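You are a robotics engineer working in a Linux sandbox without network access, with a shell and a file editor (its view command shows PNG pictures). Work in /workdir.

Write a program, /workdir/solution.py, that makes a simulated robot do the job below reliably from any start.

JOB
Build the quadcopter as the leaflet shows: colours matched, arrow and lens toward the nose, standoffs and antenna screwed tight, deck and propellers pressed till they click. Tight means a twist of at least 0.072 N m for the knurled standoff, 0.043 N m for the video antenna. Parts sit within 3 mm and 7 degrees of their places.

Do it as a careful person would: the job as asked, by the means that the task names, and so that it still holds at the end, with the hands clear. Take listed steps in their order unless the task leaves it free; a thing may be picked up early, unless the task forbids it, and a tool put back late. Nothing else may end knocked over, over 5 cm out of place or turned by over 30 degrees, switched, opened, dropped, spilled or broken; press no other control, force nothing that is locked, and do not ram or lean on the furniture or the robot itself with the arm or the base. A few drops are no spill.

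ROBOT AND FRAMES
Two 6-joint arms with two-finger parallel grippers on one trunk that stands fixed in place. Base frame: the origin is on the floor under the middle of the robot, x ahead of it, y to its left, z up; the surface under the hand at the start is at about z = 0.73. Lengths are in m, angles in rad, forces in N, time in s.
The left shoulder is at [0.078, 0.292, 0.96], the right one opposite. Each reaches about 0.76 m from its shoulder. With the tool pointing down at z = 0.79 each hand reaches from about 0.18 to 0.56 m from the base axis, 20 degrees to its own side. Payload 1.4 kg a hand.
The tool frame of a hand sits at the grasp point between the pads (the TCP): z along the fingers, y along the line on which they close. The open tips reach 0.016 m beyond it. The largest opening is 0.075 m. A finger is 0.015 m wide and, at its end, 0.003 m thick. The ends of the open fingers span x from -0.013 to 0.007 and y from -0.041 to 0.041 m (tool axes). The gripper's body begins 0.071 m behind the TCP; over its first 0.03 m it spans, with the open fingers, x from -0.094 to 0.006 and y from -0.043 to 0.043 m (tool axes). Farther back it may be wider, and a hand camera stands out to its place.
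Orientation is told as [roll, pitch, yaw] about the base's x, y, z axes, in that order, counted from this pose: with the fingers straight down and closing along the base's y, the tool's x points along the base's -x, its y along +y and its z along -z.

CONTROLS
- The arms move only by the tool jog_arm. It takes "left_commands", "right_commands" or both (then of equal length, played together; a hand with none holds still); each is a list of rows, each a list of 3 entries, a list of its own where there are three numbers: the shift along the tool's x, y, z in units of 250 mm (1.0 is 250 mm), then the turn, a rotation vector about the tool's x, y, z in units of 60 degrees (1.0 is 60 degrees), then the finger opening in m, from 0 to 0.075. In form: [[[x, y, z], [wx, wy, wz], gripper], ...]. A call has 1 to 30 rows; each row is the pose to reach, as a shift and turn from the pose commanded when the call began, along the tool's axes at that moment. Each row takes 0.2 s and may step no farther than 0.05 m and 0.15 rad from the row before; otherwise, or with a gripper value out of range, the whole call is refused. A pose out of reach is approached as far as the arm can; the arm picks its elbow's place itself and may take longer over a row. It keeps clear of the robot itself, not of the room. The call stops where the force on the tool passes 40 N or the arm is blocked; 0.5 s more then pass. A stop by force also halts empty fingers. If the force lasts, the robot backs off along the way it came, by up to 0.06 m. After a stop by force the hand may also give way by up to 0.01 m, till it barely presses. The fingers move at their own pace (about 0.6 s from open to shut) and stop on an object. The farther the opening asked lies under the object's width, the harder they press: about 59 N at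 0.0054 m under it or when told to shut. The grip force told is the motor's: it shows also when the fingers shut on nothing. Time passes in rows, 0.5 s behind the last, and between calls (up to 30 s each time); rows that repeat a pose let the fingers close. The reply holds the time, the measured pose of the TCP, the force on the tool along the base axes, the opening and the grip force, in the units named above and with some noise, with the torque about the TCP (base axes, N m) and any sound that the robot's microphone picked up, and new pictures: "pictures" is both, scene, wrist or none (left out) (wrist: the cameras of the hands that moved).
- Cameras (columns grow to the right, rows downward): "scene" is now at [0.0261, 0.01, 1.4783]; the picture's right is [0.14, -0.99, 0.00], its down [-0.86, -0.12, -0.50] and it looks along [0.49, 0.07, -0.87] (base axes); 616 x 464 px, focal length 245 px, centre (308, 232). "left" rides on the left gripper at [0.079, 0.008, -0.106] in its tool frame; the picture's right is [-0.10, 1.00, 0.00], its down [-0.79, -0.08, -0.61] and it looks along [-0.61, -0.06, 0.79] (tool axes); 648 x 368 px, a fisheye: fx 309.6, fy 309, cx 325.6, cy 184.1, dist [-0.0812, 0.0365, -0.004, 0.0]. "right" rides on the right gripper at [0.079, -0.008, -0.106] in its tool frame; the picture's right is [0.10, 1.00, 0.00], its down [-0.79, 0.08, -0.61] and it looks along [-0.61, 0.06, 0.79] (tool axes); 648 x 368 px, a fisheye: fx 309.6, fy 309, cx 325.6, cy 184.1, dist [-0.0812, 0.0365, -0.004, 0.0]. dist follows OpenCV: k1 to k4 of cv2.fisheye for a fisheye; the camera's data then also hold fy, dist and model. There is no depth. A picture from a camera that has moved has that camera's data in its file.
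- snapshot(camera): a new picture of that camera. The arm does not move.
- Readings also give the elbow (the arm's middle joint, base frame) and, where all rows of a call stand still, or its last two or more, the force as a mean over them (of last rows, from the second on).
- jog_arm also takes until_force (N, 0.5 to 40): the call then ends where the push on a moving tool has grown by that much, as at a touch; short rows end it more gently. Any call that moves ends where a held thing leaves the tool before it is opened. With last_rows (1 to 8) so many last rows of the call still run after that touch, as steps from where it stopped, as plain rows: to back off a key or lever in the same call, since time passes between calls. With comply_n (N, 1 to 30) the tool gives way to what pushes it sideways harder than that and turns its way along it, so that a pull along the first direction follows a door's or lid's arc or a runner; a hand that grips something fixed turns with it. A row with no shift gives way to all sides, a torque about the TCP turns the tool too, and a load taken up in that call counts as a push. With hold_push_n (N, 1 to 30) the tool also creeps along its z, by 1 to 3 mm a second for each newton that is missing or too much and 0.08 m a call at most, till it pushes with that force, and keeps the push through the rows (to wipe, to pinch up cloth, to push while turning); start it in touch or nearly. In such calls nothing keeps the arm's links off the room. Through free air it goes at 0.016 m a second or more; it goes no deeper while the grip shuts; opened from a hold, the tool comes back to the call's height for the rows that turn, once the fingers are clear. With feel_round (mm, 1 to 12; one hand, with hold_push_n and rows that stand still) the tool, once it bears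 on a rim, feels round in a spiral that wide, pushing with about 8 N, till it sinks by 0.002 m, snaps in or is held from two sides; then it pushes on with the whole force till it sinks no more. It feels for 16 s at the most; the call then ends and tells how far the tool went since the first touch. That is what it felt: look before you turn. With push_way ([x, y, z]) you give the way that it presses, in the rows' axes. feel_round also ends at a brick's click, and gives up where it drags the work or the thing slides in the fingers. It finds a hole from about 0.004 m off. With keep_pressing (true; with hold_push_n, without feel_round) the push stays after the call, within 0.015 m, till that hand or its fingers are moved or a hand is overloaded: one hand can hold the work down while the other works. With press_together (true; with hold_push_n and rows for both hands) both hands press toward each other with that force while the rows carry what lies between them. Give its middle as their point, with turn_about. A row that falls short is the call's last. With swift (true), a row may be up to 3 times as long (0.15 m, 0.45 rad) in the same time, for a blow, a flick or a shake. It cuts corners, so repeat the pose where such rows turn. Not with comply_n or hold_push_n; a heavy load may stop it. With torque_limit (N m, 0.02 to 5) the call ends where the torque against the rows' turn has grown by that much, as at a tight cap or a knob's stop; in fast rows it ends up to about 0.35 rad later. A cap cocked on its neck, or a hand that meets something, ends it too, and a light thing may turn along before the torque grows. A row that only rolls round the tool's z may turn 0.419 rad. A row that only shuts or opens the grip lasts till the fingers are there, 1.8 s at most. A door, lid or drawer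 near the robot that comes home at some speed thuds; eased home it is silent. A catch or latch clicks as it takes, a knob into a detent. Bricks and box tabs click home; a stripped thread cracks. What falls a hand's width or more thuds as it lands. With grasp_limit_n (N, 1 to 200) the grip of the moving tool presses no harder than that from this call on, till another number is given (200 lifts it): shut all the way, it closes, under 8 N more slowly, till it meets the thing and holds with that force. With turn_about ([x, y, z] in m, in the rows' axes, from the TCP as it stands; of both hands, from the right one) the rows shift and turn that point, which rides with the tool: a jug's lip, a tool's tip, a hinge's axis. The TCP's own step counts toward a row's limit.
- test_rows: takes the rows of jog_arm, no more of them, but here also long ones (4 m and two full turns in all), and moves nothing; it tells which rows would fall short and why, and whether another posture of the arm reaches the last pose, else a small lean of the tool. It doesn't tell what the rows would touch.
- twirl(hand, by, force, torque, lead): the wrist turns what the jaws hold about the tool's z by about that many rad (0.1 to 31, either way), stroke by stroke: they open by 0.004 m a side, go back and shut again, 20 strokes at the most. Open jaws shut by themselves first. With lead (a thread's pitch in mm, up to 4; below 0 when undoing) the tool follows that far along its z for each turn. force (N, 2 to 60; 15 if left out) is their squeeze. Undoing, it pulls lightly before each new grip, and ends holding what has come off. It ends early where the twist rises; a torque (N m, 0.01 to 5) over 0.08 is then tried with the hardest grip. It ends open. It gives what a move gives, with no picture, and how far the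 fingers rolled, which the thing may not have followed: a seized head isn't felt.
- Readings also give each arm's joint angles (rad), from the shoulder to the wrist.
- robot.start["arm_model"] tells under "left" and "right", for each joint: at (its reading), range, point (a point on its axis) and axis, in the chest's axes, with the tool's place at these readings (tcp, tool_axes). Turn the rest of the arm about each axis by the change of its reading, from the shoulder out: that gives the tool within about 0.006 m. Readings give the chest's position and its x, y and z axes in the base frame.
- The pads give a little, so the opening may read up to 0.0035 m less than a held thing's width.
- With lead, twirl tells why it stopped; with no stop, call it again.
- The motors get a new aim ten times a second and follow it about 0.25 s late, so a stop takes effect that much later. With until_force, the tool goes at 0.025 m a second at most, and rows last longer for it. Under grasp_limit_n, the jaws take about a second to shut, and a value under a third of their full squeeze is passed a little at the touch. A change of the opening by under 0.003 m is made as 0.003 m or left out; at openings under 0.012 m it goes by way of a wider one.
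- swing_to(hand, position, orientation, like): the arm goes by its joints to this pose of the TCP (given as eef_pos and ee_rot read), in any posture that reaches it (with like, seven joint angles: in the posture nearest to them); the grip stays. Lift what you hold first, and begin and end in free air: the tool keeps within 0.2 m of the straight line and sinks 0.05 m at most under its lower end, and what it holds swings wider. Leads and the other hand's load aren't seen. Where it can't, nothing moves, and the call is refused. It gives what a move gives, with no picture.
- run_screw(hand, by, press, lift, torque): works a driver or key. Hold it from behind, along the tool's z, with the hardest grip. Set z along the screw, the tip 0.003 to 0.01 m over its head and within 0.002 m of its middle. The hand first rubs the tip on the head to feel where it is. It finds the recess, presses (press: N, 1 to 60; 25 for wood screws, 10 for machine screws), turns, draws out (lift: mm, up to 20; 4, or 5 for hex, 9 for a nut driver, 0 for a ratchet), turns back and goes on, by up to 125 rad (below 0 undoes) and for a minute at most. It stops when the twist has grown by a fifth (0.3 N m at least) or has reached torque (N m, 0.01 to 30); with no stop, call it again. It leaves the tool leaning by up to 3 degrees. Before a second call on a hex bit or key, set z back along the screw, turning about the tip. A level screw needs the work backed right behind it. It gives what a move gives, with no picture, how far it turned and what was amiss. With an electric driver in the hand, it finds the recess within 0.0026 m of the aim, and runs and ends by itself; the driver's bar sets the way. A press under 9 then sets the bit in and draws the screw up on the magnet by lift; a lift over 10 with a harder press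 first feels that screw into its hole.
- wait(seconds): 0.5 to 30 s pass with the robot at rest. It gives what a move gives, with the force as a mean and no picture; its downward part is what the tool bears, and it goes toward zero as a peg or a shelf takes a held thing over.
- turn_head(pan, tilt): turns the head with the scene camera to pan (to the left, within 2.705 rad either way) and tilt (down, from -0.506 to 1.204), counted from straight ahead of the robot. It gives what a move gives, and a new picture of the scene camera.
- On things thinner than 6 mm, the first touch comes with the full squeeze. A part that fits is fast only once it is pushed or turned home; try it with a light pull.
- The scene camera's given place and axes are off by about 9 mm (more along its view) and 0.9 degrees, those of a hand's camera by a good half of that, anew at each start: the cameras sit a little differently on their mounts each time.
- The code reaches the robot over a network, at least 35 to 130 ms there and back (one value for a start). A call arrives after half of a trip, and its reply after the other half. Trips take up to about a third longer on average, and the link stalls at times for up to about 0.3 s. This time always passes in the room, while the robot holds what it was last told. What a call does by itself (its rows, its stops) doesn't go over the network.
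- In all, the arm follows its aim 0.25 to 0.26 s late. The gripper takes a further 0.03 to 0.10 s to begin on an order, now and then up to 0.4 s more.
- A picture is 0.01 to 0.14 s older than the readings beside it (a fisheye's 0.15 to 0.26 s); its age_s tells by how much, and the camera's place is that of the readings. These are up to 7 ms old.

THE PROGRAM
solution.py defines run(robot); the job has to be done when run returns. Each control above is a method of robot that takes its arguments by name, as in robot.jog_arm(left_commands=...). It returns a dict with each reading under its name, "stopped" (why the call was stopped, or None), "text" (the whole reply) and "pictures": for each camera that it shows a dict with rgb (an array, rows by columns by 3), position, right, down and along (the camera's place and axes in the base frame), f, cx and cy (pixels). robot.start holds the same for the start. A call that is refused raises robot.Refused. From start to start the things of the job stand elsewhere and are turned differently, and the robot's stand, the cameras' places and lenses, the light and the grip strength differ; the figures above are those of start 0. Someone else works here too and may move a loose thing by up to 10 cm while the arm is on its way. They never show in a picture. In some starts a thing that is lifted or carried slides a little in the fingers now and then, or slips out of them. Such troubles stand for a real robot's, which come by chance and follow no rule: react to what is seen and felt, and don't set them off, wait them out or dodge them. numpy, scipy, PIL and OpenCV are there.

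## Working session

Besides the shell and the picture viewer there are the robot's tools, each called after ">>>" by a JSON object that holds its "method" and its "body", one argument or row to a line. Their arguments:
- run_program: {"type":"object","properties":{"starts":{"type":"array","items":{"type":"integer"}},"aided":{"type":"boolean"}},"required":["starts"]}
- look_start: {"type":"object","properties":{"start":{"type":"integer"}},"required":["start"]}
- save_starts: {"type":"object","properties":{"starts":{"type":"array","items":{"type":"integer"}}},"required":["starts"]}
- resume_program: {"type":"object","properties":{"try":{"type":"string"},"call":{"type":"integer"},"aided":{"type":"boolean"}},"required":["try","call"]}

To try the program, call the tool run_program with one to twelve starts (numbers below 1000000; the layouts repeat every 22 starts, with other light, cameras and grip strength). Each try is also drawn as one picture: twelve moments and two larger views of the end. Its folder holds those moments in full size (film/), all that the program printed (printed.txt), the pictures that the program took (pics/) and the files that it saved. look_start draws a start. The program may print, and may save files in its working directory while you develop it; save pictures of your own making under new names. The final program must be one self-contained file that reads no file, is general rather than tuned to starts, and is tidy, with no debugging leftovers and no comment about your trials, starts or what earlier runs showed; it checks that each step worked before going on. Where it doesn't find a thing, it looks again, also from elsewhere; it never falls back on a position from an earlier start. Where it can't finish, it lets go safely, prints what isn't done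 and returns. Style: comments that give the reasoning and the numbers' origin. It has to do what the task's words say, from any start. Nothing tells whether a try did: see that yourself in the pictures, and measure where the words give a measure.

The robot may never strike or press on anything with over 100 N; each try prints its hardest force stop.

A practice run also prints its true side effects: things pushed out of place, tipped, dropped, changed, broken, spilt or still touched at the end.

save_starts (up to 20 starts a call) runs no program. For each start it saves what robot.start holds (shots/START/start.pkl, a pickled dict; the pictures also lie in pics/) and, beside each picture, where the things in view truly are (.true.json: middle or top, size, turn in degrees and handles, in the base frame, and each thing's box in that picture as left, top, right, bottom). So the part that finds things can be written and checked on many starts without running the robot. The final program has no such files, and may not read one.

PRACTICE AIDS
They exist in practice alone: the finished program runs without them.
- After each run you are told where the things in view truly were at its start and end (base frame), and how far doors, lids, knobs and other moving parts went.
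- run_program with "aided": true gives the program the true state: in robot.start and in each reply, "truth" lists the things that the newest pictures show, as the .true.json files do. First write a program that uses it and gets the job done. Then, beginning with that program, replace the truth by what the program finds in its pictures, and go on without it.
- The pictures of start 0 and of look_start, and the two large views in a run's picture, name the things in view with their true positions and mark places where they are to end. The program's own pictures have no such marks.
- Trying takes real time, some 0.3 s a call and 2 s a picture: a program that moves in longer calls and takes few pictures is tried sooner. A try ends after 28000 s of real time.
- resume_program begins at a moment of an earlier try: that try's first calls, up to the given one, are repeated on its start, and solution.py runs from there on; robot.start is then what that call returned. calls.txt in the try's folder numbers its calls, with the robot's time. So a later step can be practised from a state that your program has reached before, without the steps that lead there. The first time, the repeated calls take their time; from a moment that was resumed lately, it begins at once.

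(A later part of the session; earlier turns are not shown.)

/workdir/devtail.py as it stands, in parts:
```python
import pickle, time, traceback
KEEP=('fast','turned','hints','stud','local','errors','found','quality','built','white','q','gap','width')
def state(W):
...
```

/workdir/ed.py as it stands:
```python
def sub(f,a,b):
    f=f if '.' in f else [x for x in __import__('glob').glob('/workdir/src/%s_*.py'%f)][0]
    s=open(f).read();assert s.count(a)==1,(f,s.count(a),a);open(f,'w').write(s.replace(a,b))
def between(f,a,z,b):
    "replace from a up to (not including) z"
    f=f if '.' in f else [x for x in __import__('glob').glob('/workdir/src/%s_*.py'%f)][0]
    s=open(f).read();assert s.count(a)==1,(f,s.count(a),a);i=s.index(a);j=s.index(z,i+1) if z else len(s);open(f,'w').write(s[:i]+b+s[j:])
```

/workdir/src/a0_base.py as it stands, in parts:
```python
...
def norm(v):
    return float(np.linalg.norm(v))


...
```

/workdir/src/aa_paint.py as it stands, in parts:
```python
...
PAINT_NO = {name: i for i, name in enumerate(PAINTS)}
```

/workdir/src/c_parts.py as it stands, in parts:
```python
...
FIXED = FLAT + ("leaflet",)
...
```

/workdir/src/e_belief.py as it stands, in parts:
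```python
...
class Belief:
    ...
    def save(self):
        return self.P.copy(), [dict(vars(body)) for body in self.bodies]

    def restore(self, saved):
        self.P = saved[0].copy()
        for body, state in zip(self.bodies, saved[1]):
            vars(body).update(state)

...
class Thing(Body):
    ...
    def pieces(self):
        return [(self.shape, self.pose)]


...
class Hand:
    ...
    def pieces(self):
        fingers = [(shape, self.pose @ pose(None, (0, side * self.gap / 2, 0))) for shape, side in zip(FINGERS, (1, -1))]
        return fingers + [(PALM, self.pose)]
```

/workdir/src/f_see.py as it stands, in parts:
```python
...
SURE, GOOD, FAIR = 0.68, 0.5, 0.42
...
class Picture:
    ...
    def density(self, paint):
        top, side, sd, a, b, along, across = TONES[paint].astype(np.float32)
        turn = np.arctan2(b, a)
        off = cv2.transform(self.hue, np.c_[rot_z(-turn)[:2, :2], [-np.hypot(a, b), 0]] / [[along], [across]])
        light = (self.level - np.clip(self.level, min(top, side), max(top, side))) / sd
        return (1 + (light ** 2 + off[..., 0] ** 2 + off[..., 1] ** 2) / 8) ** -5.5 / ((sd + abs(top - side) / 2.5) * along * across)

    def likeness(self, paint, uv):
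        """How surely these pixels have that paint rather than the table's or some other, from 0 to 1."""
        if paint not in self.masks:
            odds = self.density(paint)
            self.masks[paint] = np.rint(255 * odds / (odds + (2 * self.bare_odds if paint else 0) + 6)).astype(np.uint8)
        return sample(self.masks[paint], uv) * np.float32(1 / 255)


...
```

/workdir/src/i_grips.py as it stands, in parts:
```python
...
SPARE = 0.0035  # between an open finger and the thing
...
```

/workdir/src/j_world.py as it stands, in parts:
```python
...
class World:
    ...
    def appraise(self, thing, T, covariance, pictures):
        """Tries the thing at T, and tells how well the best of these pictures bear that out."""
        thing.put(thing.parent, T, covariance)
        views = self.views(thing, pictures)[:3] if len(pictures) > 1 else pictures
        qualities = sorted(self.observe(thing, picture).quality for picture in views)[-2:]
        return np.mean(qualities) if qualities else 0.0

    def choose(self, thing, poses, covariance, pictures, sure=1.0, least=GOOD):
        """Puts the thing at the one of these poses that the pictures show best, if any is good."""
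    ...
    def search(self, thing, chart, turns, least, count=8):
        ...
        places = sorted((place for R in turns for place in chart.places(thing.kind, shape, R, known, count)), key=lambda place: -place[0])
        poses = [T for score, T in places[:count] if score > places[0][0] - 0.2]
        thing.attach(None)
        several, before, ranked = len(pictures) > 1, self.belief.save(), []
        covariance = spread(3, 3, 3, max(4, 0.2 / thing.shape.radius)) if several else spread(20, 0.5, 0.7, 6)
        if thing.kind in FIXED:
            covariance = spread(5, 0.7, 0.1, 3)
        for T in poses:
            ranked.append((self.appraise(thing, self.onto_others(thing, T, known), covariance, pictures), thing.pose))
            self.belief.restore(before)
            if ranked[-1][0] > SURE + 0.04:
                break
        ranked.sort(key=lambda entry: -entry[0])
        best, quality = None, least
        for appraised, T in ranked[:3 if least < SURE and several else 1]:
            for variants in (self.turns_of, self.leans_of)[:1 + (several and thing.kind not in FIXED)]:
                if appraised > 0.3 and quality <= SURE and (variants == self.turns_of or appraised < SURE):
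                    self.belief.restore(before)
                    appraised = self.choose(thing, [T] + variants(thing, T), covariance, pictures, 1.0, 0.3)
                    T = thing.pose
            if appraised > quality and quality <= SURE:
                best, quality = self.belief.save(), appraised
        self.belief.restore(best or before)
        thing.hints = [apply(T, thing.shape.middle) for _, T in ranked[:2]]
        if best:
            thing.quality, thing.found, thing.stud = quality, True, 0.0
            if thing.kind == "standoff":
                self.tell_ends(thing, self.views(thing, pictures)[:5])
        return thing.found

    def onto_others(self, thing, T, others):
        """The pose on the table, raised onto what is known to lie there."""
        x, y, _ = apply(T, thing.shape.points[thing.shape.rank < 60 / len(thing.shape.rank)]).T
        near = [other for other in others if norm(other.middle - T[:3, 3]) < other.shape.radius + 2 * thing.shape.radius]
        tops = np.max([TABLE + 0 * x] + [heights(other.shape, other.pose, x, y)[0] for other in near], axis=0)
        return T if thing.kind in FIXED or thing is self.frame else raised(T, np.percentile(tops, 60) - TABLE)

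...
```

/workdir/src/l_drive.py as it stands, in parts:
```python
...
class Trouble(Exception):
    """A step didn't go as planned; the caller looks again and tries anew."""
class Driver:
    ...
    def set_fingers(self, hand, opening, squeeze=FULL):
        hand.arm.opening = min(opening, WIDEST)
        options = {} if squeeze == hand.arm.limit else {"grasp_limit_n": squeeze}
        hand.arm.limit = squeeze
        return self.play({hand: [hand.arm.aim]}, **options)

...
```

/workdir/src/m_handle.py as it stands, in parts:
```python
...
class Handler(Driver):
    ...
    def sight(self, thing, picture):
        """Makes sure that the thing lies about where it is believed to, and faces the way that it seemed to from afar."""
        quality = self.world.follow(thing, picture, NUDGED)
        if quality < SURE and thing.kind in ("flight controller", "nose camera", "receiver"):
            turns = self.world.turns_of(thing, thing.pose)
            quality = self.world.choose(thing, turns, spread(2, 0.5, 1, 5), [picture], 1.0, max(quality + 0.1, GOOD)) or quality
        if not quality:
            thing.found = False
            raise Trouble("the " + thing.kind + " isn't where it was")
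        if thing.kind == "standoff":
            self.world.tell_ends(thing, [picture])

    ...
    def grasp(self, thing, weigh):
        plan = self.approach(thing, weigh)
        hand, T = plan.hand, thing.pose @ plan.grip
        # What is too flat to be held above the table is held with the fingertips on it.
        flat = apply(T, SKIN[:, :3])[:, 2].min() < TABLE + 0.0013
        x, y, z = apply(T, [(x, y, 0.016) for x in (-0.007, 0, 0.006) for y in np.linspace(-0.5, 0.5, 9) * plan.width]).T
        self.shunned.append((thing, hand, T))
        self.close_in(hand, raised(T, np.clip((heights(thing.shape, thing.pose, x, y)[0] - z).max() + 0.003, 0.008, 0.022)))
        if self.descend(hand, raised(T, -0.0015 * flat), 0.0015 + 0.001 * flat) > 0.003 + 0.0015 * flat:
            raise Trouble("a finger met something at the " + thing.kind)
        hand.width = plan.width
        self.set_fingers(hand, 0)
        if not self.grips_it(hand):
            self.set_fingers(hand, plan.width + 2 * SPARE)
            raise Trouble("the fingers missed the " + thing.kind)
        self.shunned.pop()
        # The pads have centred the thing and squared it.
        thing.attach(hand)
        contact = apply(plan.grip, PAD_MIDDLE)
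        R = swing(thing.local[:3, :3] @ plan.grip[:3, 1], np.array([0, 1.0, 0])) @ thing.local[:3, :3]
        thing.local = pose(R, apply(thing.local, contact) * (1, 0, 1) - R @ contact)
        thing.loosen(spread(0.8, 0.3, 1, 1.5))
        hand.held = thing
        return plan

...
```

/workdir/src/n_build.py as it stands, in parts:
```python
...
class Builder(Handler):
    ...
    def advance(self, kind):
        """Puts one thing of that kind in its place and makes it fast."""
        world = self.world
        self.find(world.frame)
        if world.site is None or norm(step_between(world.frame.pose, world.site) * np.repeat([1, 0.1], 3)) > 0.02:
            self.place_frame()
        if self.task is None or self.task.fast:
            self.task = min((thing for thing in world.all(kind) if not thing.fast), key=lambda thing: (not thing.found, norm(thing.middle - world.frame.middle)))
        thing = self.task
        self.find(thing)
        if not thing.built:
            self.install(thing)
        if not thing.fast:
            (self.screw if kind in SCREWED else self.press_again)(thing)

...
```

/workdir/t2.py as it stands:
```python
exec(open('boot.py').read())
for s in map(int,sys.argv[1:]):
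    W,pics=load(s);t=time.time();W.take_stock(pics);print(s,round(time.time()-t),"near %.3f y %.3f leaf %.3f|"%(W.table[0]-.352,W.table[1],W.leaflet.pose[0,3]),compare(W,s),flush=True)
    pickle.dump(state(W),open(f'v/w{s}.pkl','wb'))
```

View /workdir/v/a.png

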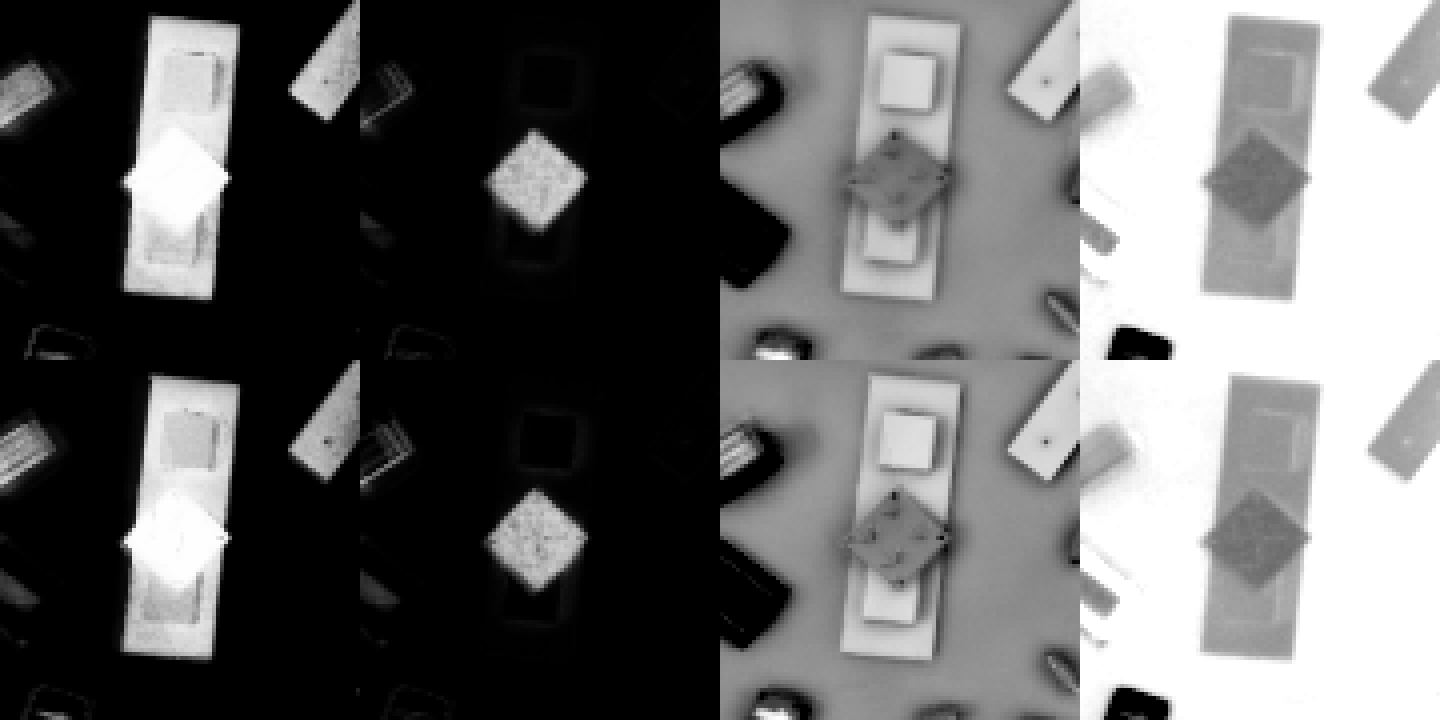

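```bash
cd /workdir; cat > e1.py <<'EOF'
from ed import *
sub('f','''            odds = self.density(paint)
            self.masks[paint] = np.rint(255 * odds / (odds + (2 * self.bare_odds if paint else 0) + 6)).astype(np.uint8)''',
'''            odds, rivals = self.density(paint), 2 * self.bare_odds * bool(paint) + 6
            if paint == PAINT_NO["grey"]:  # it has nearly the hue of the white things that it may lie on
                rivals += self.density(PAINT_NO["white"])
            self.masks[paint] = np.rint(255 * odds / (odds + rivals)).astype(np.uint8)''')
sub('m','''            self.set_fingers(hand, plan.width + 2 * SPARE)
            raise Trouble("the fingers missed the " + thing.kind)''','''            self.set_fingers(hand, plan.width + 2 * SPARE)
            thing.found = thing.built
            thing.missed.append(thing.middle)
            raise Trouble("the fingers missed the " + thing.kind)''')
sub('j','''            ranked.append((self.appraise(thing, self.onto_others(thing, T, known), covariance, pictures), thing.pose))
''','''            ranked.append((self.appraise(thing, self.onto_others(thing, T, known), covariance, pictures) - thing.doubt(), thing.pose))
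''')
sub('j','''covariance, pictures, 1.0, 0.3)
''','''covariance, pictures, 1.0, 0.3) - thing.doubt()
''')
EOF
./py e1.py; sed -n 60,179p src/e_belief.py
```

```text
    """Something rigid that stands in the room (parent None) or is carried by another body."""

    def __init__(self, belief, parent, local, covariance):
        self.belief, self.parent, self.local = belief, parent, local
        self.index = belief.enter(self, covariance)

    @property
    def pose(self):
        return self.local if self.parent is None else self.parent.pose @ self.local

    def correct(self, step):
        self.local = moved(self.local, step)

    def axes(self):
        return np.eye(6) if self.parent is None else twice(self.parent.pose[:3, :3])

    def motion(self, point):
        """How the errors move this body, at that point and in base axes."""
        H = np.zeros((6, len(self.belief.P))) if self.parent is None else self.parent.motion(point)
        H[:, self.index] += lever(point - self.pose[:3, 3]) @ self.axes()
        return H

    def attach(self, parent):
        T = self.pose
        H = self.motion(T[:3, 3]) - (0 if parent is None else parent.motion(T[:3, 3]))
        self.parent, self.local = parent, T if parent is None else inv(parent.pose) @ T
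        self.belief.transform(self.index, self.axes().T @ H)

    def loosen(self, covariance):
        """It may have moved by that much, in base axes."""
        self.belief.P[self.index, self.index] += self.axes().T @ covariance @ self.axes()

    def put(self, parent, T, covariance):
        """Forgets what was known of the pose."""
        self.parent, self.local = parent, T if parent is None else inv(parent.pose) @ T
        self.belief.P[self.index] = 0
        self.belief.P[:, self.index] = 0
        self.loosen(covariance)


class Thing(Body):
    def __init__(self, belief, kind):
        super().__init__(belief, None, np.eye(4), np.zeros((6, 6)))
        self.kind, self.shape = kind, SHAPES[kind]
        self.found = self.built = self.fast = False  # fast: also pressed or screwed home, where that is asked
        self.quality = self.stud = self.turned = 0.0
        self.hints, self.place = [], None

    @property
    def middle(self):
        return apply(self.pose, self.shape.middle)

    def pieces(self):
        return [(self.shape, self.pose)]


# The hand cameras' nominal mounts, as the task gives them.
def mount_of(side):
    R = rot_z(-side * 5.6 * DEG) @ rot_y(-37.75 * DEG) @ rot_z(np.pi / 2)
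    return pose(R, (0.0795, -side * 0.0078, -0.106))


class Hand:
    """Where a hand truly is. Its arm's readings leave out the joints' zeros, how they bend under
    the arm's weight, the shoulder's true place, and a little sway that changes with the posture.
    The sizes of these come from comparing pictures of known things with the readings."""

    BENDING = np.array([0.0009, 0.003, 0.017, 0.010])  # rad for each N m, joints 2 to 5
    DOUBT = np.diag(np.r_[np.array([0.4, 0.4, 0.4, 2, 1.5, 2]) * DEG, 0.0003, 0.001, 0.008, 0.008] ** 2)
    SWAY = spread(0.6, 0.6, 0.2, 0.2)

    def __init__(self, belief, arm):
        self.belief, self.arm, self.name = belief, arm, arm.name
        self.shoulder = Body(belief, None, pose(rot_y(-0.016), arm.base), spread(5, 4, 0.15, 0))
        self.errors = np.r_[np.zeros(6), self.BENDING, np.zeros(6)]
        self.index = belief.enter(self, block_diag(self.DOUBT, self.SWAY))
        self.q, self.gap = arm.q, arm.gap
        self.correct(0)
        self.camera = Body(belief, self, mount_of(arm.side), spread(4.5, 4.5, 0.4, 0.4))
        self.white = self.held = None

    def correct(self, step):
        self.errors = self.errors + step
        self.pose = self.pose_at(self.q)

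    def slack(self, q):
        """How the errors change the joint angles."""
        return np.c_[np.eye(6), np.diag(self.arm.loads(q))[:, 1:5]]

    def offsets(self, q):
        return self.errors[:6] + self.arm.loads(q) * np.r_[0, self.errors[6:10], 0]

    def pose_at(self, q):
        T = self.arm.forward(q + self.offsets(q))
        return moved(self.shoulder.local @ shifted(T, -self.arm.base), self.errors[10:])

    def joints_for(self, T):
        """The readings at which the tool is truly at T."""
        q = self.arm.inverse(shifted(inv(self.shoulder.local) @ moved(T, -self.errors[10:]), self.arm.base))
        return q - self.offsets(q - self.offsets(q))

    def motion(self, point):
        H, slack = self.shoulder.motion(point), self.slack(self.q)
        H[:, self.index] = np.c_[self.arm.jacobian(self.q + slack @ self.errors[:10], point) @ slack,
                                 lever(point - self.pose[:3, 3])]
        return H

    def stand(self, q, gap):
        travel = norm(q - self.q)
        self.q, self.gap = q, gap
        keep = np.exp(-travel / 3 - (travel / 0.6) ** 2)
        sway = slice(self.index.stop - 6, self.index.stop)
        self.belief.P[sway] *= keep
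        self.belief.P[:, sway] *= keep
        self.belief.P[sway, sway] += (1 - keep ** 2) * self.SWAY
        self.correct(np.r_[np.zeros(10), (keep - 1) * self.errors[10:]])

    def pieces(self):
        fingers = [(shape, self.pose @ pose(None, (0, side * self.gap / 2, 0))) for shape, side in zip(FINGERS, (1, -1))]
        return fingers + [(PALM, self.pose)]
```

```bash
cd /workdir; cat > e1.py <<'EOF'
from ed import *
sub('e','''        self.hints, self.place = [], None
''','''        self.hints, self.missed, self.place = [], [], None
''')
sub('e','''    def pieces(self):
        return [(self.shape, self.pose)]
''','''    def pieces(self):
        return [(self.shape, self.pose)]

    def miss(self):
        """It isn't where it was believed to be."""
        self.found = False
        self.missed.append(self.middle)

    def doubt(self):
        """What counts against its present place: a look-alike may lie where it was missed before."""
        return 0.08 * any(norm(self.middle - at) < 0.012 for at in self.missed)
''')
sub('m','''            thing.found = thing.built
            thing.missed.append(thing.middle)
''','''            if not thing.built:
                thing.miss()
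''')
sub('m','''            thing.found = False
            raise Trouble("the " + thing.kind + " isn't where it was")''','''            thing.miss()
            raise Trouble("the " + thing.kind + " isn't where it was")''')
between('j','''        best, quality = None, least
        for appraised, T in ranked[:3 if''','''        thing.hints =''','''        best, quality, merit = None, 0.0, 0.0
        for appraised, T in ranked[:3 if least < SURE and several else 1]:
            for variants in (self.turns_of, self.leans_of)[:1 + (several and thing.kind not in FIXED)]:
                if appraised > 0.3 and quality <= SURE and (variants == self.turns_of or appraised < SURE):
                    self.belief.restore(before)
                    appraised = self.choose(thing, [T] + variants(thing, T), covariance, pictures, 1.0, 0.3)
                    T = thing.pose
            if appraised > max(least, merit + thing.doubt()) and quality <= SURE:
                best, quality, merit = self.belief.save(), appraised, appraised - thing.doubt()
        self.belief.restore(best or before)
''')
EOF
./py e1.py; sed -i "s/KEEP=('fast','turned','hints',/KEEP=('fast','turned','missed','hints',/" devtail.py
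(./py t2.py 44 45 46 47 48 49 57 58 59 60 > o1.txt 2>&1 &) ; ./py t2.py 61 62 50 51 52 53 54 55 78 63 > o2.txt 2>&1; sleep 15; cat o1.txt o2.txt
```

```text
44 29 near 0.239 y 0.078 leaf 0.703| 
45 30 near 0.158 y -0.021 leaf 0.593| decd 0.61
46 36 near 0.155 y -0.027 leaf 0.544| flight controller MISSING, powb 0.65
47 27 near 0.239 y 0.018 leaf 0.720| 
48 24 near 0.287 y 0.069 leaf 0.733| 
49 25 near 0.185 y -0.027 leaf 0.624| 
57 25 near 0.230 y 0.069 leaf 0.691| 
58 24 near 0.248 y 0.030 leaf 0.684| 
59 24 near 0.236 y -0.075 leaf 0.704| power board MISSING, recr 0.95 OFF 6/7
60 32 near 0.185 y 0.027 leaf 0.654| clap 0.61
61 29 near 0.194 y 0.078 leaf 0.670| 
62 25 near 0.239 y -0.024 leaf 0.676| 
50 27 near 0.230 y -0.072 leaf 0.686| 
51 27 near 0.233 y 0.078 leaf 0.683| 
52 25 near 0.236 y -0.033 leaf 0.720| powb 0.59
53 31 near 0.227 y 0.072 leaf 0.680| blua 0.82 OFF 196/-25, recr 0.93 OFF 20/1
54 25 near 0.239 y 0.075 leaf 0.680| 
55 26 near 0.176 y 0.066 leaf 0.660| 
78 24 near 0.290 y -0.075 leaf 0.715| 
63 31 near 0.179 y 0.024 leaf 0.670| 
```

```bash
cd /workdir; ./mk
```

```text
(no output)
```

>>> {"method": "run_program", "body": {
  "starts": [85,68,66,71,91]
}}

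```text
start 85: the program ran to its end; ended at 1513 s after 733 calls; force stops 0; side effects: none; picture: runs/019_start85/film.png
truly, at the start (base frame, m): quadcopter frame middle [0.53, 0.104, 0.745], turned 44.0 degrees; red motor arm middle [0.345, 0.121, 0.748], turned -90.0 degrees; blue motor arm middle [0.65, 0.265, 0.748], turned 167.0 degrees; red motor arm middle [0.278, 0.34, 0.748], turned 15.0 degrees; blue motor arm middle [0.511, 0.311, 0.754], turned 87.0 degrees; arm clamp plate middle [0.402, -0.186, 0.753], turned 49.0 degrees; green power board middle [0.24, 0.095, 0.734], turned 15.0 degrees; flight controller middle [0.266, -0.097, 0.736], turned 162.0 degrees; nose camera middle [0.409, 0.038, 0.741], turned 126.0 degrees; radio receiver middle [0.252, -0.291, 0.739], turned -102.0 degrees; small flight battery middle [0.455, -0.065, 0.743], turned 34.0 degrees; red propeller middle [0.282, 0.41, 0.739], turned 10.0 degrees; blue propeller middle [0.311, 0.455, 0.739], turned 179.0 degrees; red propeller middle [0.605, 0.353, 0.739], turned -26.0 degrees; blue propeller middle [0.465, 0.478, 0.739], turned -8.0 degrees; knurled standoff middle [0.301, -0.314, 0.736], turned 130.0 degrees
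truly, at the end (base frame, m): quadcopter frame middle [0.404, -0.027, 0.757], turned 166.0 degrees; red motor arm middle [0.466, 0.009, 0.772], turned 32.0 degrees; blue motor arm middle [0.361, 0.033, 0.759], turned 123.0 degrees; red motor arm middle [0.337, -0.073, 0.759], turned -147.0 degrees; blue motor arm middle [0.442, -0.096, 0.772], turned -57.0 degrees; arm clamp plate middle [0.4, -0.032, 0.775], turned 76.0 degrees; green power board middle [0.401, -0.032, 0.77], turned 76.0 degrees; flight controller middle [0.399, -0.031, 0.78], turned 76.0 degrees; nose camera middle [0.364, -0.137, 0.743], turned -178.0 degrees; radio receiver middle [0.414, 0.021, 0.766], turned -14.0 degrees; small flight battery middle [0.455, -0.065, 0.743], turned 34.0 degrees; red propeller middle [0.282, 0.41, 0.739], turned 10.0 degrees; blue propeller middle [0.311, 0.455, 0.739], turned 179.0 degrees; red propeller middle [0.605, 0.353, 0.739], turned -26.0 degrees; blue propeller middle [0.465, 0.478, 0.739], turned -8.0 degrees; knurled standoff middle [0.417, -0.06, 0.786], turned -97.0 degrees
723 the frame isn't where it was | 725 stopped in row 9 (right hand): the held thing left | 732 no grip fits the deck | 732 no grip fits the deck | 732 no grip fits the deck | 732 no grip fits the deck | 732 no grip fits the deck | 732 no grip fits the deck | 732 no grip fits the deck | 732 no grip fits the deck | 732 no grip fits the deck | 732 no grip fits the deck | 732 no grip fits the deck | 732 no grip fits the deck | Not done: nose camera, antenna, deck, battery, red propeller, blue propeller

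start 68: the program ran to its end; ended at 2210 s after 1106 calls; force stops 0; side effects: none; picture: runs/019_start68/film.png
truly, at the start (base frame, m): quadcopter frame middle [0.354, -0.122, 0.745], turned -84.0 degrees; red motor arm middle [0.342, -0.018, 0.748], turned -176.0 degrees; blue motor arm middle [0.289, 0.095, 0.748], turned -68.0 degrees; red motor arm middle [0.21, 0.082, 0.748], turned 87.0 degrees; blue motor arm middle [0.622, 0.341, 0.748], turned -180.0 degrees; arm clamp plate middle [0.339, -0.319, 0.754], turned 8.0 degrees; green power board middle [0.188, -0.117, 0.734], turned 147.0 degrees; flight controller middle [0.325, -0.336, 0.736], turned -121.0 degrees; nose camera middle [0.474, -0.134, 0.741], turned -143.0 degrees; radio receiver middle [0.233, -0.237, 0.739], turned 90.0 degrees; small flight battery middle [0.481, -0.346, 0.743], turned -78.0 degrees; red propeller middle [0.204, 0.258, 0.739], turned 80.0 degrees; blue propeller middle [0.279, 0.442, 0.739], turned 175.0 degrees; red propeller middle [0.332, 0.374, 0.739], turned -165.0 degrees; blue propeller middle [0.426, 0.276, 0.739], turned -29.0 degrees; knurled standoff middle [0.561, -0.346, 0.736], turned 0.0 degrees
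truly, at the end (base frame, m): quadcopter frame middle [0.4, 0.057, 0.746], turned -1.0 degrees; red motor arm middle [0.346, 0.009, 0.754], turned -135.0 degrees; blue motor arm middle [0.346, 0.117, 0.754], turned 135.0 degrees; red motor arm middle [0.455, 0.115, 0.754], turned 44.0 degrees; blue motor arm middle [0.453, 0.007, 0.754], turned -46.0 degrees; arm clamp plate middle [0.4, 0.062, 0.764], turned -1.0 degrees; green power board middle [0.4, 0.062, 0.758], turned 179.0 degrees; flight controller middle [0.4, 0.062, 0.769], turned -1.0 degrees; nose camera middle [0.401, 0.128, 0.757], turned -1.0 degrees; radio receiver middle [0.398, 0.009, 0.755], turned 179.0 degrees; small flight battery middle [0.4, 0.063, 0.801], turned -1.0 degrees; red propeller middle [0.309, -0.026, 0.779], turned 45.0 degrees; blue propeller middle [0.489, -0.029, 0.779], turned -46.0 degrees; red propeller middle [0.491, 0.151, 0.779], turned -136.0 degrees; blue propeller middle [0.31, 0.153, 0.779], turned -46.0 degrees; knurled standoff middle [0.377, 0.087, 0.772], turned -146.0 degrees
412 the standoff isn't where it was | 587 the standoff isn't where it was | 624 the standoff isn't where it was | 977 the red propeller isn't where it was | 1018 the fingers missed the red propeller | The quadcopter is built.

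start 66: the program ran to its end; ended at 2021 s after 1007 calls; force stops 0; side effects: none; picture: runs/019_start66/film.png
truly, at the start (base frame, m): quadcopter frame middle [0.419, 0.08, 0.745], turned -93.0 degrees; red motor arm middle [0.675, 0.516, 0.748], turned 172.0 degrees; blue motor arm middle [0.349, 0.376, 0.748], turned -159.0 degrees; red motor arm middle [0.476, 0.194, 0.748], turned 89.0 degrees; blue motor arm middle [0.64, 0.387, 0.748], turned 4.0 degrees; arm clamp plate middle [0.364, 0.192, 0.743], turned 51.0 degrees; green power board middle [0.322, -0.055, 0.734], turned -119.0 degrees; flight controller middle [0.627, -0.334, 0.736], turned 48.0 degrees; nose camera middle [0.604, 0.027, 0.741], turned 72.0 degrees; radio receiver middle [0.455, -0.052, 0.739], turned 136.0 degrees; small flight battery middle [0.298, -0.157, 0.743], turned 56.0 degrees; red propeller middle [0.353, 0.442, 0.739], turned -4.0 degrees; blue propeller middle [0.344, 0.529, 0.739], turned -45.0 degrees; red propeller middle [0.476, 0.395, 0.739], turned -121.0 degrees; blue propeller middle [0.649, 0.464, 0.739], turned 177.0 degrees; knurled standoff middle [0.659, -0.233, 0.736], turned -136.0 degrees
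truly, at the end (base frame, m): quadcopter frame middle [0.397, 0.092, 0.746], turned -139.0 degrees; red motor arm middle [0.395, 0.012, 0.754], turned -94.0 degrees; blue motor arm middle [0.324, 0.093, 0.754], turned 177.0 degrees; red motor arm middle [0.406, 0.165, 0.754], turned 85.0 degrees; blue motor arm middle [0.477, 0.083, 0.754], turned -4.0 degrees; arm clamp plate middle [0.4, 0.088, 0.764], turned 41.0 degrees; green power board middle [0.401, 0.088, 0.758], turned -138.0 degrees; flight controller middle [0.401, 0.088, 0.769], turned 41.0 degrees; nose camera middle [0.444, 0.037, 0.757], turned -139.0 degrees; radio receiver middle [0.365, 0.129, 0.755], turned -140.0 degrees; small flight battery middle [0.4, 0.088, 0.801], turned 41.0 degrees; red propeller middle [0.392, -0.038, 0.779], turned -94.0 degrees; blue propeller middle [0.274, 0.096, 0.779], turned -4.0 degrees; red propeller middle [0.41, 0.215, 0.779], turned 86.0 degrees; blue propeller middle [0.527, 0.079, 0.78], turned 155.0 degrees; knurled standoff middle [0.434, 0.085, 0.772], turned 88.0 degrees
973 the blue propeller isn't in the fingers as it was | 993 the blue propeller isn't in the fingers as it was | 1006 no grip fits the blue propeller | 1006 no grip fits the blue propeller | 1006 no grip fits the blue propeller | Not done: blue propeller

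start 71: the program ran to its end; ended at 2019 s after 1020 calls; force stops 0; side effects: none; picture: runs/019_start71/film.png
truly, at the start (base frame, m): quadcopter frame middle [0.315, -0.044, 0.745], turned 67.0 degrees; red motor arm middle [0.269, 0.102, 0.748], turned -130.0 degrees; blue motor arm middle [0.499, 0.143, 0.748], turned 170.0 degrees; red motor arm middle [0.349, 0.309, 0.748], turned -162.0 degrees; blue motor arm middle [0.548, 0.032, 0.748], turned -97.0 degrees; arm clamp plate middle [0.432, 0.067, 0.743], turned 91.0 degrees; green power board middle [0.224, -0.234, 0.734], turned -53.0 degrees; flight controller middle [0.562, -0.251, 0.736], turned -177.0 degrees; nose camera middle [0.664, -0.405, 0.741], turned 107.0 degrees; radio receiver middle [0.564, -0.088, 0.739], turned 178.0 degrees; small flight battery middle [0.273, -0.407, 0.743], turned 86.0 degrees; red propeller middle [0.627, 0.287, 0.739], turned 51.0 degrees; blue propeller middle [0.369, 0.431, 0.739], turned 173.0 degrees; red propeller middle [0.492, 0.024, 0.739], turned -92.0 degrees; blue propeller middle [0.229, 0.304, 0.739], turned 66.0 degrees; knurled standoff middle [0.498, -0.356, 0.736], turned -71.0 degrees
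truly, at the end (base frame, m): quadcopter frame middle [0.379, -0.005, 0.746], turned -170.0 degrees; red motor arm middle [0.424, 0.053, 0.754], turned 56.0 degrees; blue motor arm middle [0.317, 0.034, 0.754], turned 145.0 degrees; red motor arm middle [0.337, -0.073, 0.754], turned -124.0 degrees; blue motor arm middle [0.443, -0.053, 0.754], turned -33.0 degrees; arm clamp plate middle [0.38, -0.01, 0.764], turned 100.0 degrees; green power board middle [0.379, -0.009, 0.758], turned 101.0 degrees; nose camera middle [0.391, -0.076, 0.757], turned -171.0 degrees; radio receiver middle [0.37, 0.043, 0.755], turned -170.0 degrees; small flight battery middle [0.379, -0.01, 0.801], turned -169.0 degrees; red propeller middle [0.452, 0.095, 0.779], turned 54.0 degrees; blue propeller middle [0.486, -0.08, 0.779], turned 145.0 degrees; red propeller middle [0.309, -0.115, 0.779], turned 56.0 degrees; blue propeller middle [0.275, 0.063, 0.779], turned -35.0 degrees; knurled standoff middle [0.408, -0.029, 0.772], turned 91.0 degrees; knurled standoff middle [0.36, -0.038, 0.772], turned 8.0 degrees
149 the blue arm doesn't sit right | The quadcopter is built.

start 91: the program ran to its end; ended at 2392 s after 1221 calls; force stops 0; side effects: none; picture: runs/019_start91/film.png
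truly, at the start (base frame, m): quadcopter frame middle [0.324, -0.033, 0.745], turned 13.0 degrees; red motor arm middle [0.393, 0.335, 0.748], turned 148.0 degrees; blue motor arm middle [0.441, 0.477, 0.748], turned -20.0 degrees; red motor arm middle [0.309, 0.145, 0.748], turned -106.0 degrees; blue motor arm middle [0.684, 0.314, 0.748], turned 125.0 degrees; arm clamp plate middle [0.446, -0.137, 0.745], turned -74.0 degrees; green power board middle [0.628, -0.028, 0.734], turned 53.0 degrees; flight controller middle [0.533, 0.096, 0.736], turned -159.0 degrees; nose camera middle [0.635, -0.173, 0.741], turned 69.0 degrees; radio receiver middle [0.771, -0.391, 0.739], turned -28.0 degrees; small flight battery middle [0.541, -0.062, 0.743], turned 125.0 degrees; red propeller middle [0.517, 0.341, 0.739], turned -116.0 degrees; blue propeller middle [0.436, 0.12, 0.739], turned -115.0 degrees; red propeller middle [0.57, 0.192, 0.739], turned -173.0 degrees; blue propeller middle [0.658, 0.429, 0.739], turned 25.0 degrees; knurled standoff middle [0.367, -0.336, 0.736], turned -147.0 degrees
truly, at the end (base frame, m): quadcopter frame middle [0.36, -0.045, 0.746], turned -90.0 degrees; red motor arm middle [0.42, -0.098, 0.754], turned -44.0 degrees; blue motor arm middle [0.311, -0.099, 0.754], turned -135.0 degrees; red motor arm middle [0.311, 0.009, 0.754], turned 136.0 degrees; blue motor arm middle [0.419, 0.01, 0.754], turned 46.0 degrees; arm clamp plate middle [0.365, -0.045, 0.764], turned -90.0 degrees; green power board middle [0.365, -0.045, 0.758], turned -180.0 degrees; flight controller middle [0.365, -0.044, 0.769], turned 0.0 degrees; nose camera middle [0.432, -0.045, 0.757], turned -90.0 degrees; radio receiver middle [0.311, -0.045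, 0.755], turned 90.0 degrees; small flight battery middle [0.365, -0.044, 0.801], turned 90.0 degrees; red propeller middle [0.456, -0.134, 0.779], turned 135.0 degrees; blue propeller middle [0.454, 0.046, 0.779], turned 45.0 degrees; red propeller middle [0.275, 0.044, 0.779], turned 136.0 degrees; blue propeller middle [0.275, -0.135, 0.779], turned 46.0 degrees; knurled standoff middle [0.341, -0.069, 0.772], turned -79.0 degrees
380 the standoff doesn't go on | 821 the receiver isn't where it was | 901 the antenna isn't where it was | 1181 the blue propeller doesn't go on | The quadcopter is built.
```

```bash
cd /workdir; ./lq 019_85 690 733 190
```

```text
690 fit receiver q0.91 n54 [1.2 0.6 0.4][0.1 0.1 0.0]
693 descended 1 [-0.8 1.2 -2.5] F [-1.9 2.1 0.1]
694 gripped, gap 14.9 of 16.0
698 fit receiver q0.59 n43 [-0.4 0.1 -0.1][-0.1 0.2 0.6]
698 fit frame q0.67 n1165 [0.4 -0.9 -0.5][0.0 0.1 0.0]
698 off seat [-1.2 2.2 28.4][0.3 0.1 -0.1]
700 at [-0.3 0.1 2.6] F [0.6 -0.3 0.9]
701 at [0.5 0.1 1.7] F [-3.5 1.5 7.0]
701 lowered True
705 fit frame q0.68 n1156 [-0.5 0.9 0.2][-0.1 0.0 -0.0]
705 frame at [408.1 111.5 730.1] 169.4
705 fit receiver q0.70 n40 [1.2 0.1 0.3][0.1 0.4 0.1]
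705 sits True [-0.3 0.1 0.7][0.1 0.2 -0.1]
705 fit receiver q0.67 n40 [-0.2 0.0 -0.0][0.1 -0.0 0.1]
705 STEP nose camera cpu 131
705 plan nose camera [409 -110 741] right lean 15 cost 2.0 to 0 [397 52 744] pad [0.0 3.0 20.2] w 22
709 fit nose camera q0.74 n105 [-0.4 -0.1 0.2][-0.1 0.1 -0.0]
711 descended 1 [-0.1 -0.0 -2.2] F [0.0 0.1 1.3]
712 gripped, gap 20.8 of 22.0
716 fit nose camera q0.52 n121 [0.0 0.0 0.0][0.0 0.0 0.0]
716 fit nose camera q0.36 n112 [0.0 0.0 0.0][0.0 0.0 0.0]
716 fit nose camera q0.34 n117 [0.0 0.0 0.0][0.0 0.0 0.0]
716 fit nose camera q0.45 n124 [0.0 0.0 0.0][0.0 0.0 0.0]
716 fit nose camera q0.31 n93 [0.0 0.0 0.0][0.0 0.0 0.0]
716 fit nose camera q0.40 n96 [0.0 0.0 0.0][0.0 0.0 0.0]
716 fit nose camera q0.46 n87 [0.0 0.0 0.0][0.0 0.0 0.0]
716 fit nose camera q0.36 n113 [0.0 0.0 0.0][0.0 0.0 0.0]
716 fit frame q0.55 n457 [0.2 1.7 -0.1][-0.2 0.0 0.2]
716 off seat [-0.6 0.6 28.9][-0.1 -0.2 0.5]
718 at [-0.1 0.7 5.9] F [-1.1 0.7 0.9]
719 at [0.3 0.3 0.5] F [-0.8 -0.7 3.3]
719 lowered True
723 fit frame q0.13 n479 [0.0 0.0 0.0][0.0 0.0 0.0]
723 fit frame q0.15 n489 [0.0 0.0 0.0][0.0 0.0 0.0]
723 TROUBLE the frame isn't where it was
723 STEP nose camera cpu 135
724 look_at [409 117 746]
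725 STOP stopped in row 9 (right hand): the held thing left the tool; the commanded pose is now the measured one
725 TROUBLE stopped in row 9 (right hand): the held thing left the tool; the commanded pose is now the measured one
725 STEP nose camera cpu 135
725 look_at [409 117 746]
732 sits False [-56.4 348.7 -16.1][76.0 62.7 81.5]
732 missing []
732 plan deck [355 -58 736] left lean 0 cost inf to None [410 160 730] pad [-0.0 -32.0 9.3] w 38
732 TROUBLE no grip fits the deck
732 STEP nose camera cpu 159
732 plan deck [355 -58 736] left lean 0 cost inf to None [410 160 730] pad [-0.0 -32.0 9.3] w 38
732 TROUBLE no grip fits the deck
732 STEP antenna cpu 161
732 plan deck [355 -58 736] left lean 0 cost inf to None [410 160 730] pad [-0.0 -32.0 9.3] w 38
732 TROUBLE no grip fits the deck
732 STEP antenna cpu 164
732 plan deck [355 -58 736] left lean 0 cost inf to None [410 160 730] pad [-0.0 -32.0 9.3] w 38
732 TROUBLE no grip fits the deck
732 STEP antenna cpu 167
732 plan deck [355 -58 736] left lean 0 cost inf to None [410 160 730] pad [-0.0 -32.0 9.3] w 38
732 TROUBLE no grip fits the deck
732 STEP antenna cpu 170
732 plan deck [355 -58 736] left lean 0 cost inf to None [410 160 730] pad [-0.0 -32.0 9.3] w 38
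732 TROUBLE no grip fits the deck
732 STEP deck cpu 175
732 plan deck [355 -58 736] left lean 0 cost inf to None [410 160 730] pad [-0.0 -32.0 9.3] w 38
732 TROUBLE no grip fits the deck
732 STEP deck cpu 182
732 plan deck [355 -58 736] left lean 0 cost inf to None [410 160 730] pad [-0.0 -32.0 9.3] w 38
732 TROUBLE no grip fits the deck
732 STEP deck cpu 185
732 plan deck [355 -58 736] left lean 0 cost inf to None [410 160 730] pad [-0.0 -32.0 9.3] w 38
732 TROUBLE no grip fits the deck
732 STEP deck cpu 187
732 plan deck [355 -58 736] left lean 0 cost inf to None [410 160 730] pad [-0.0 -32.0 9.3] w 38
732 TROUBLE no grip fits the deck
732 STEP battery cpu 189
732 plan deck [355 -58 736] left lean 0 cost inf to None [410 160 730] pad [-0.0 -32.0 9.3] w 38
732 TROUBLE no grip fits the deck
732 STEP battery cpu 191
732 plan deck [355 -58 736] left lean 0 cost inf to None [410 160 730] pad [-0.0 -32.0 9.3] w 38
732 TROUBLE no grip fits the deck
732 STEP withdraw cpu 193
```

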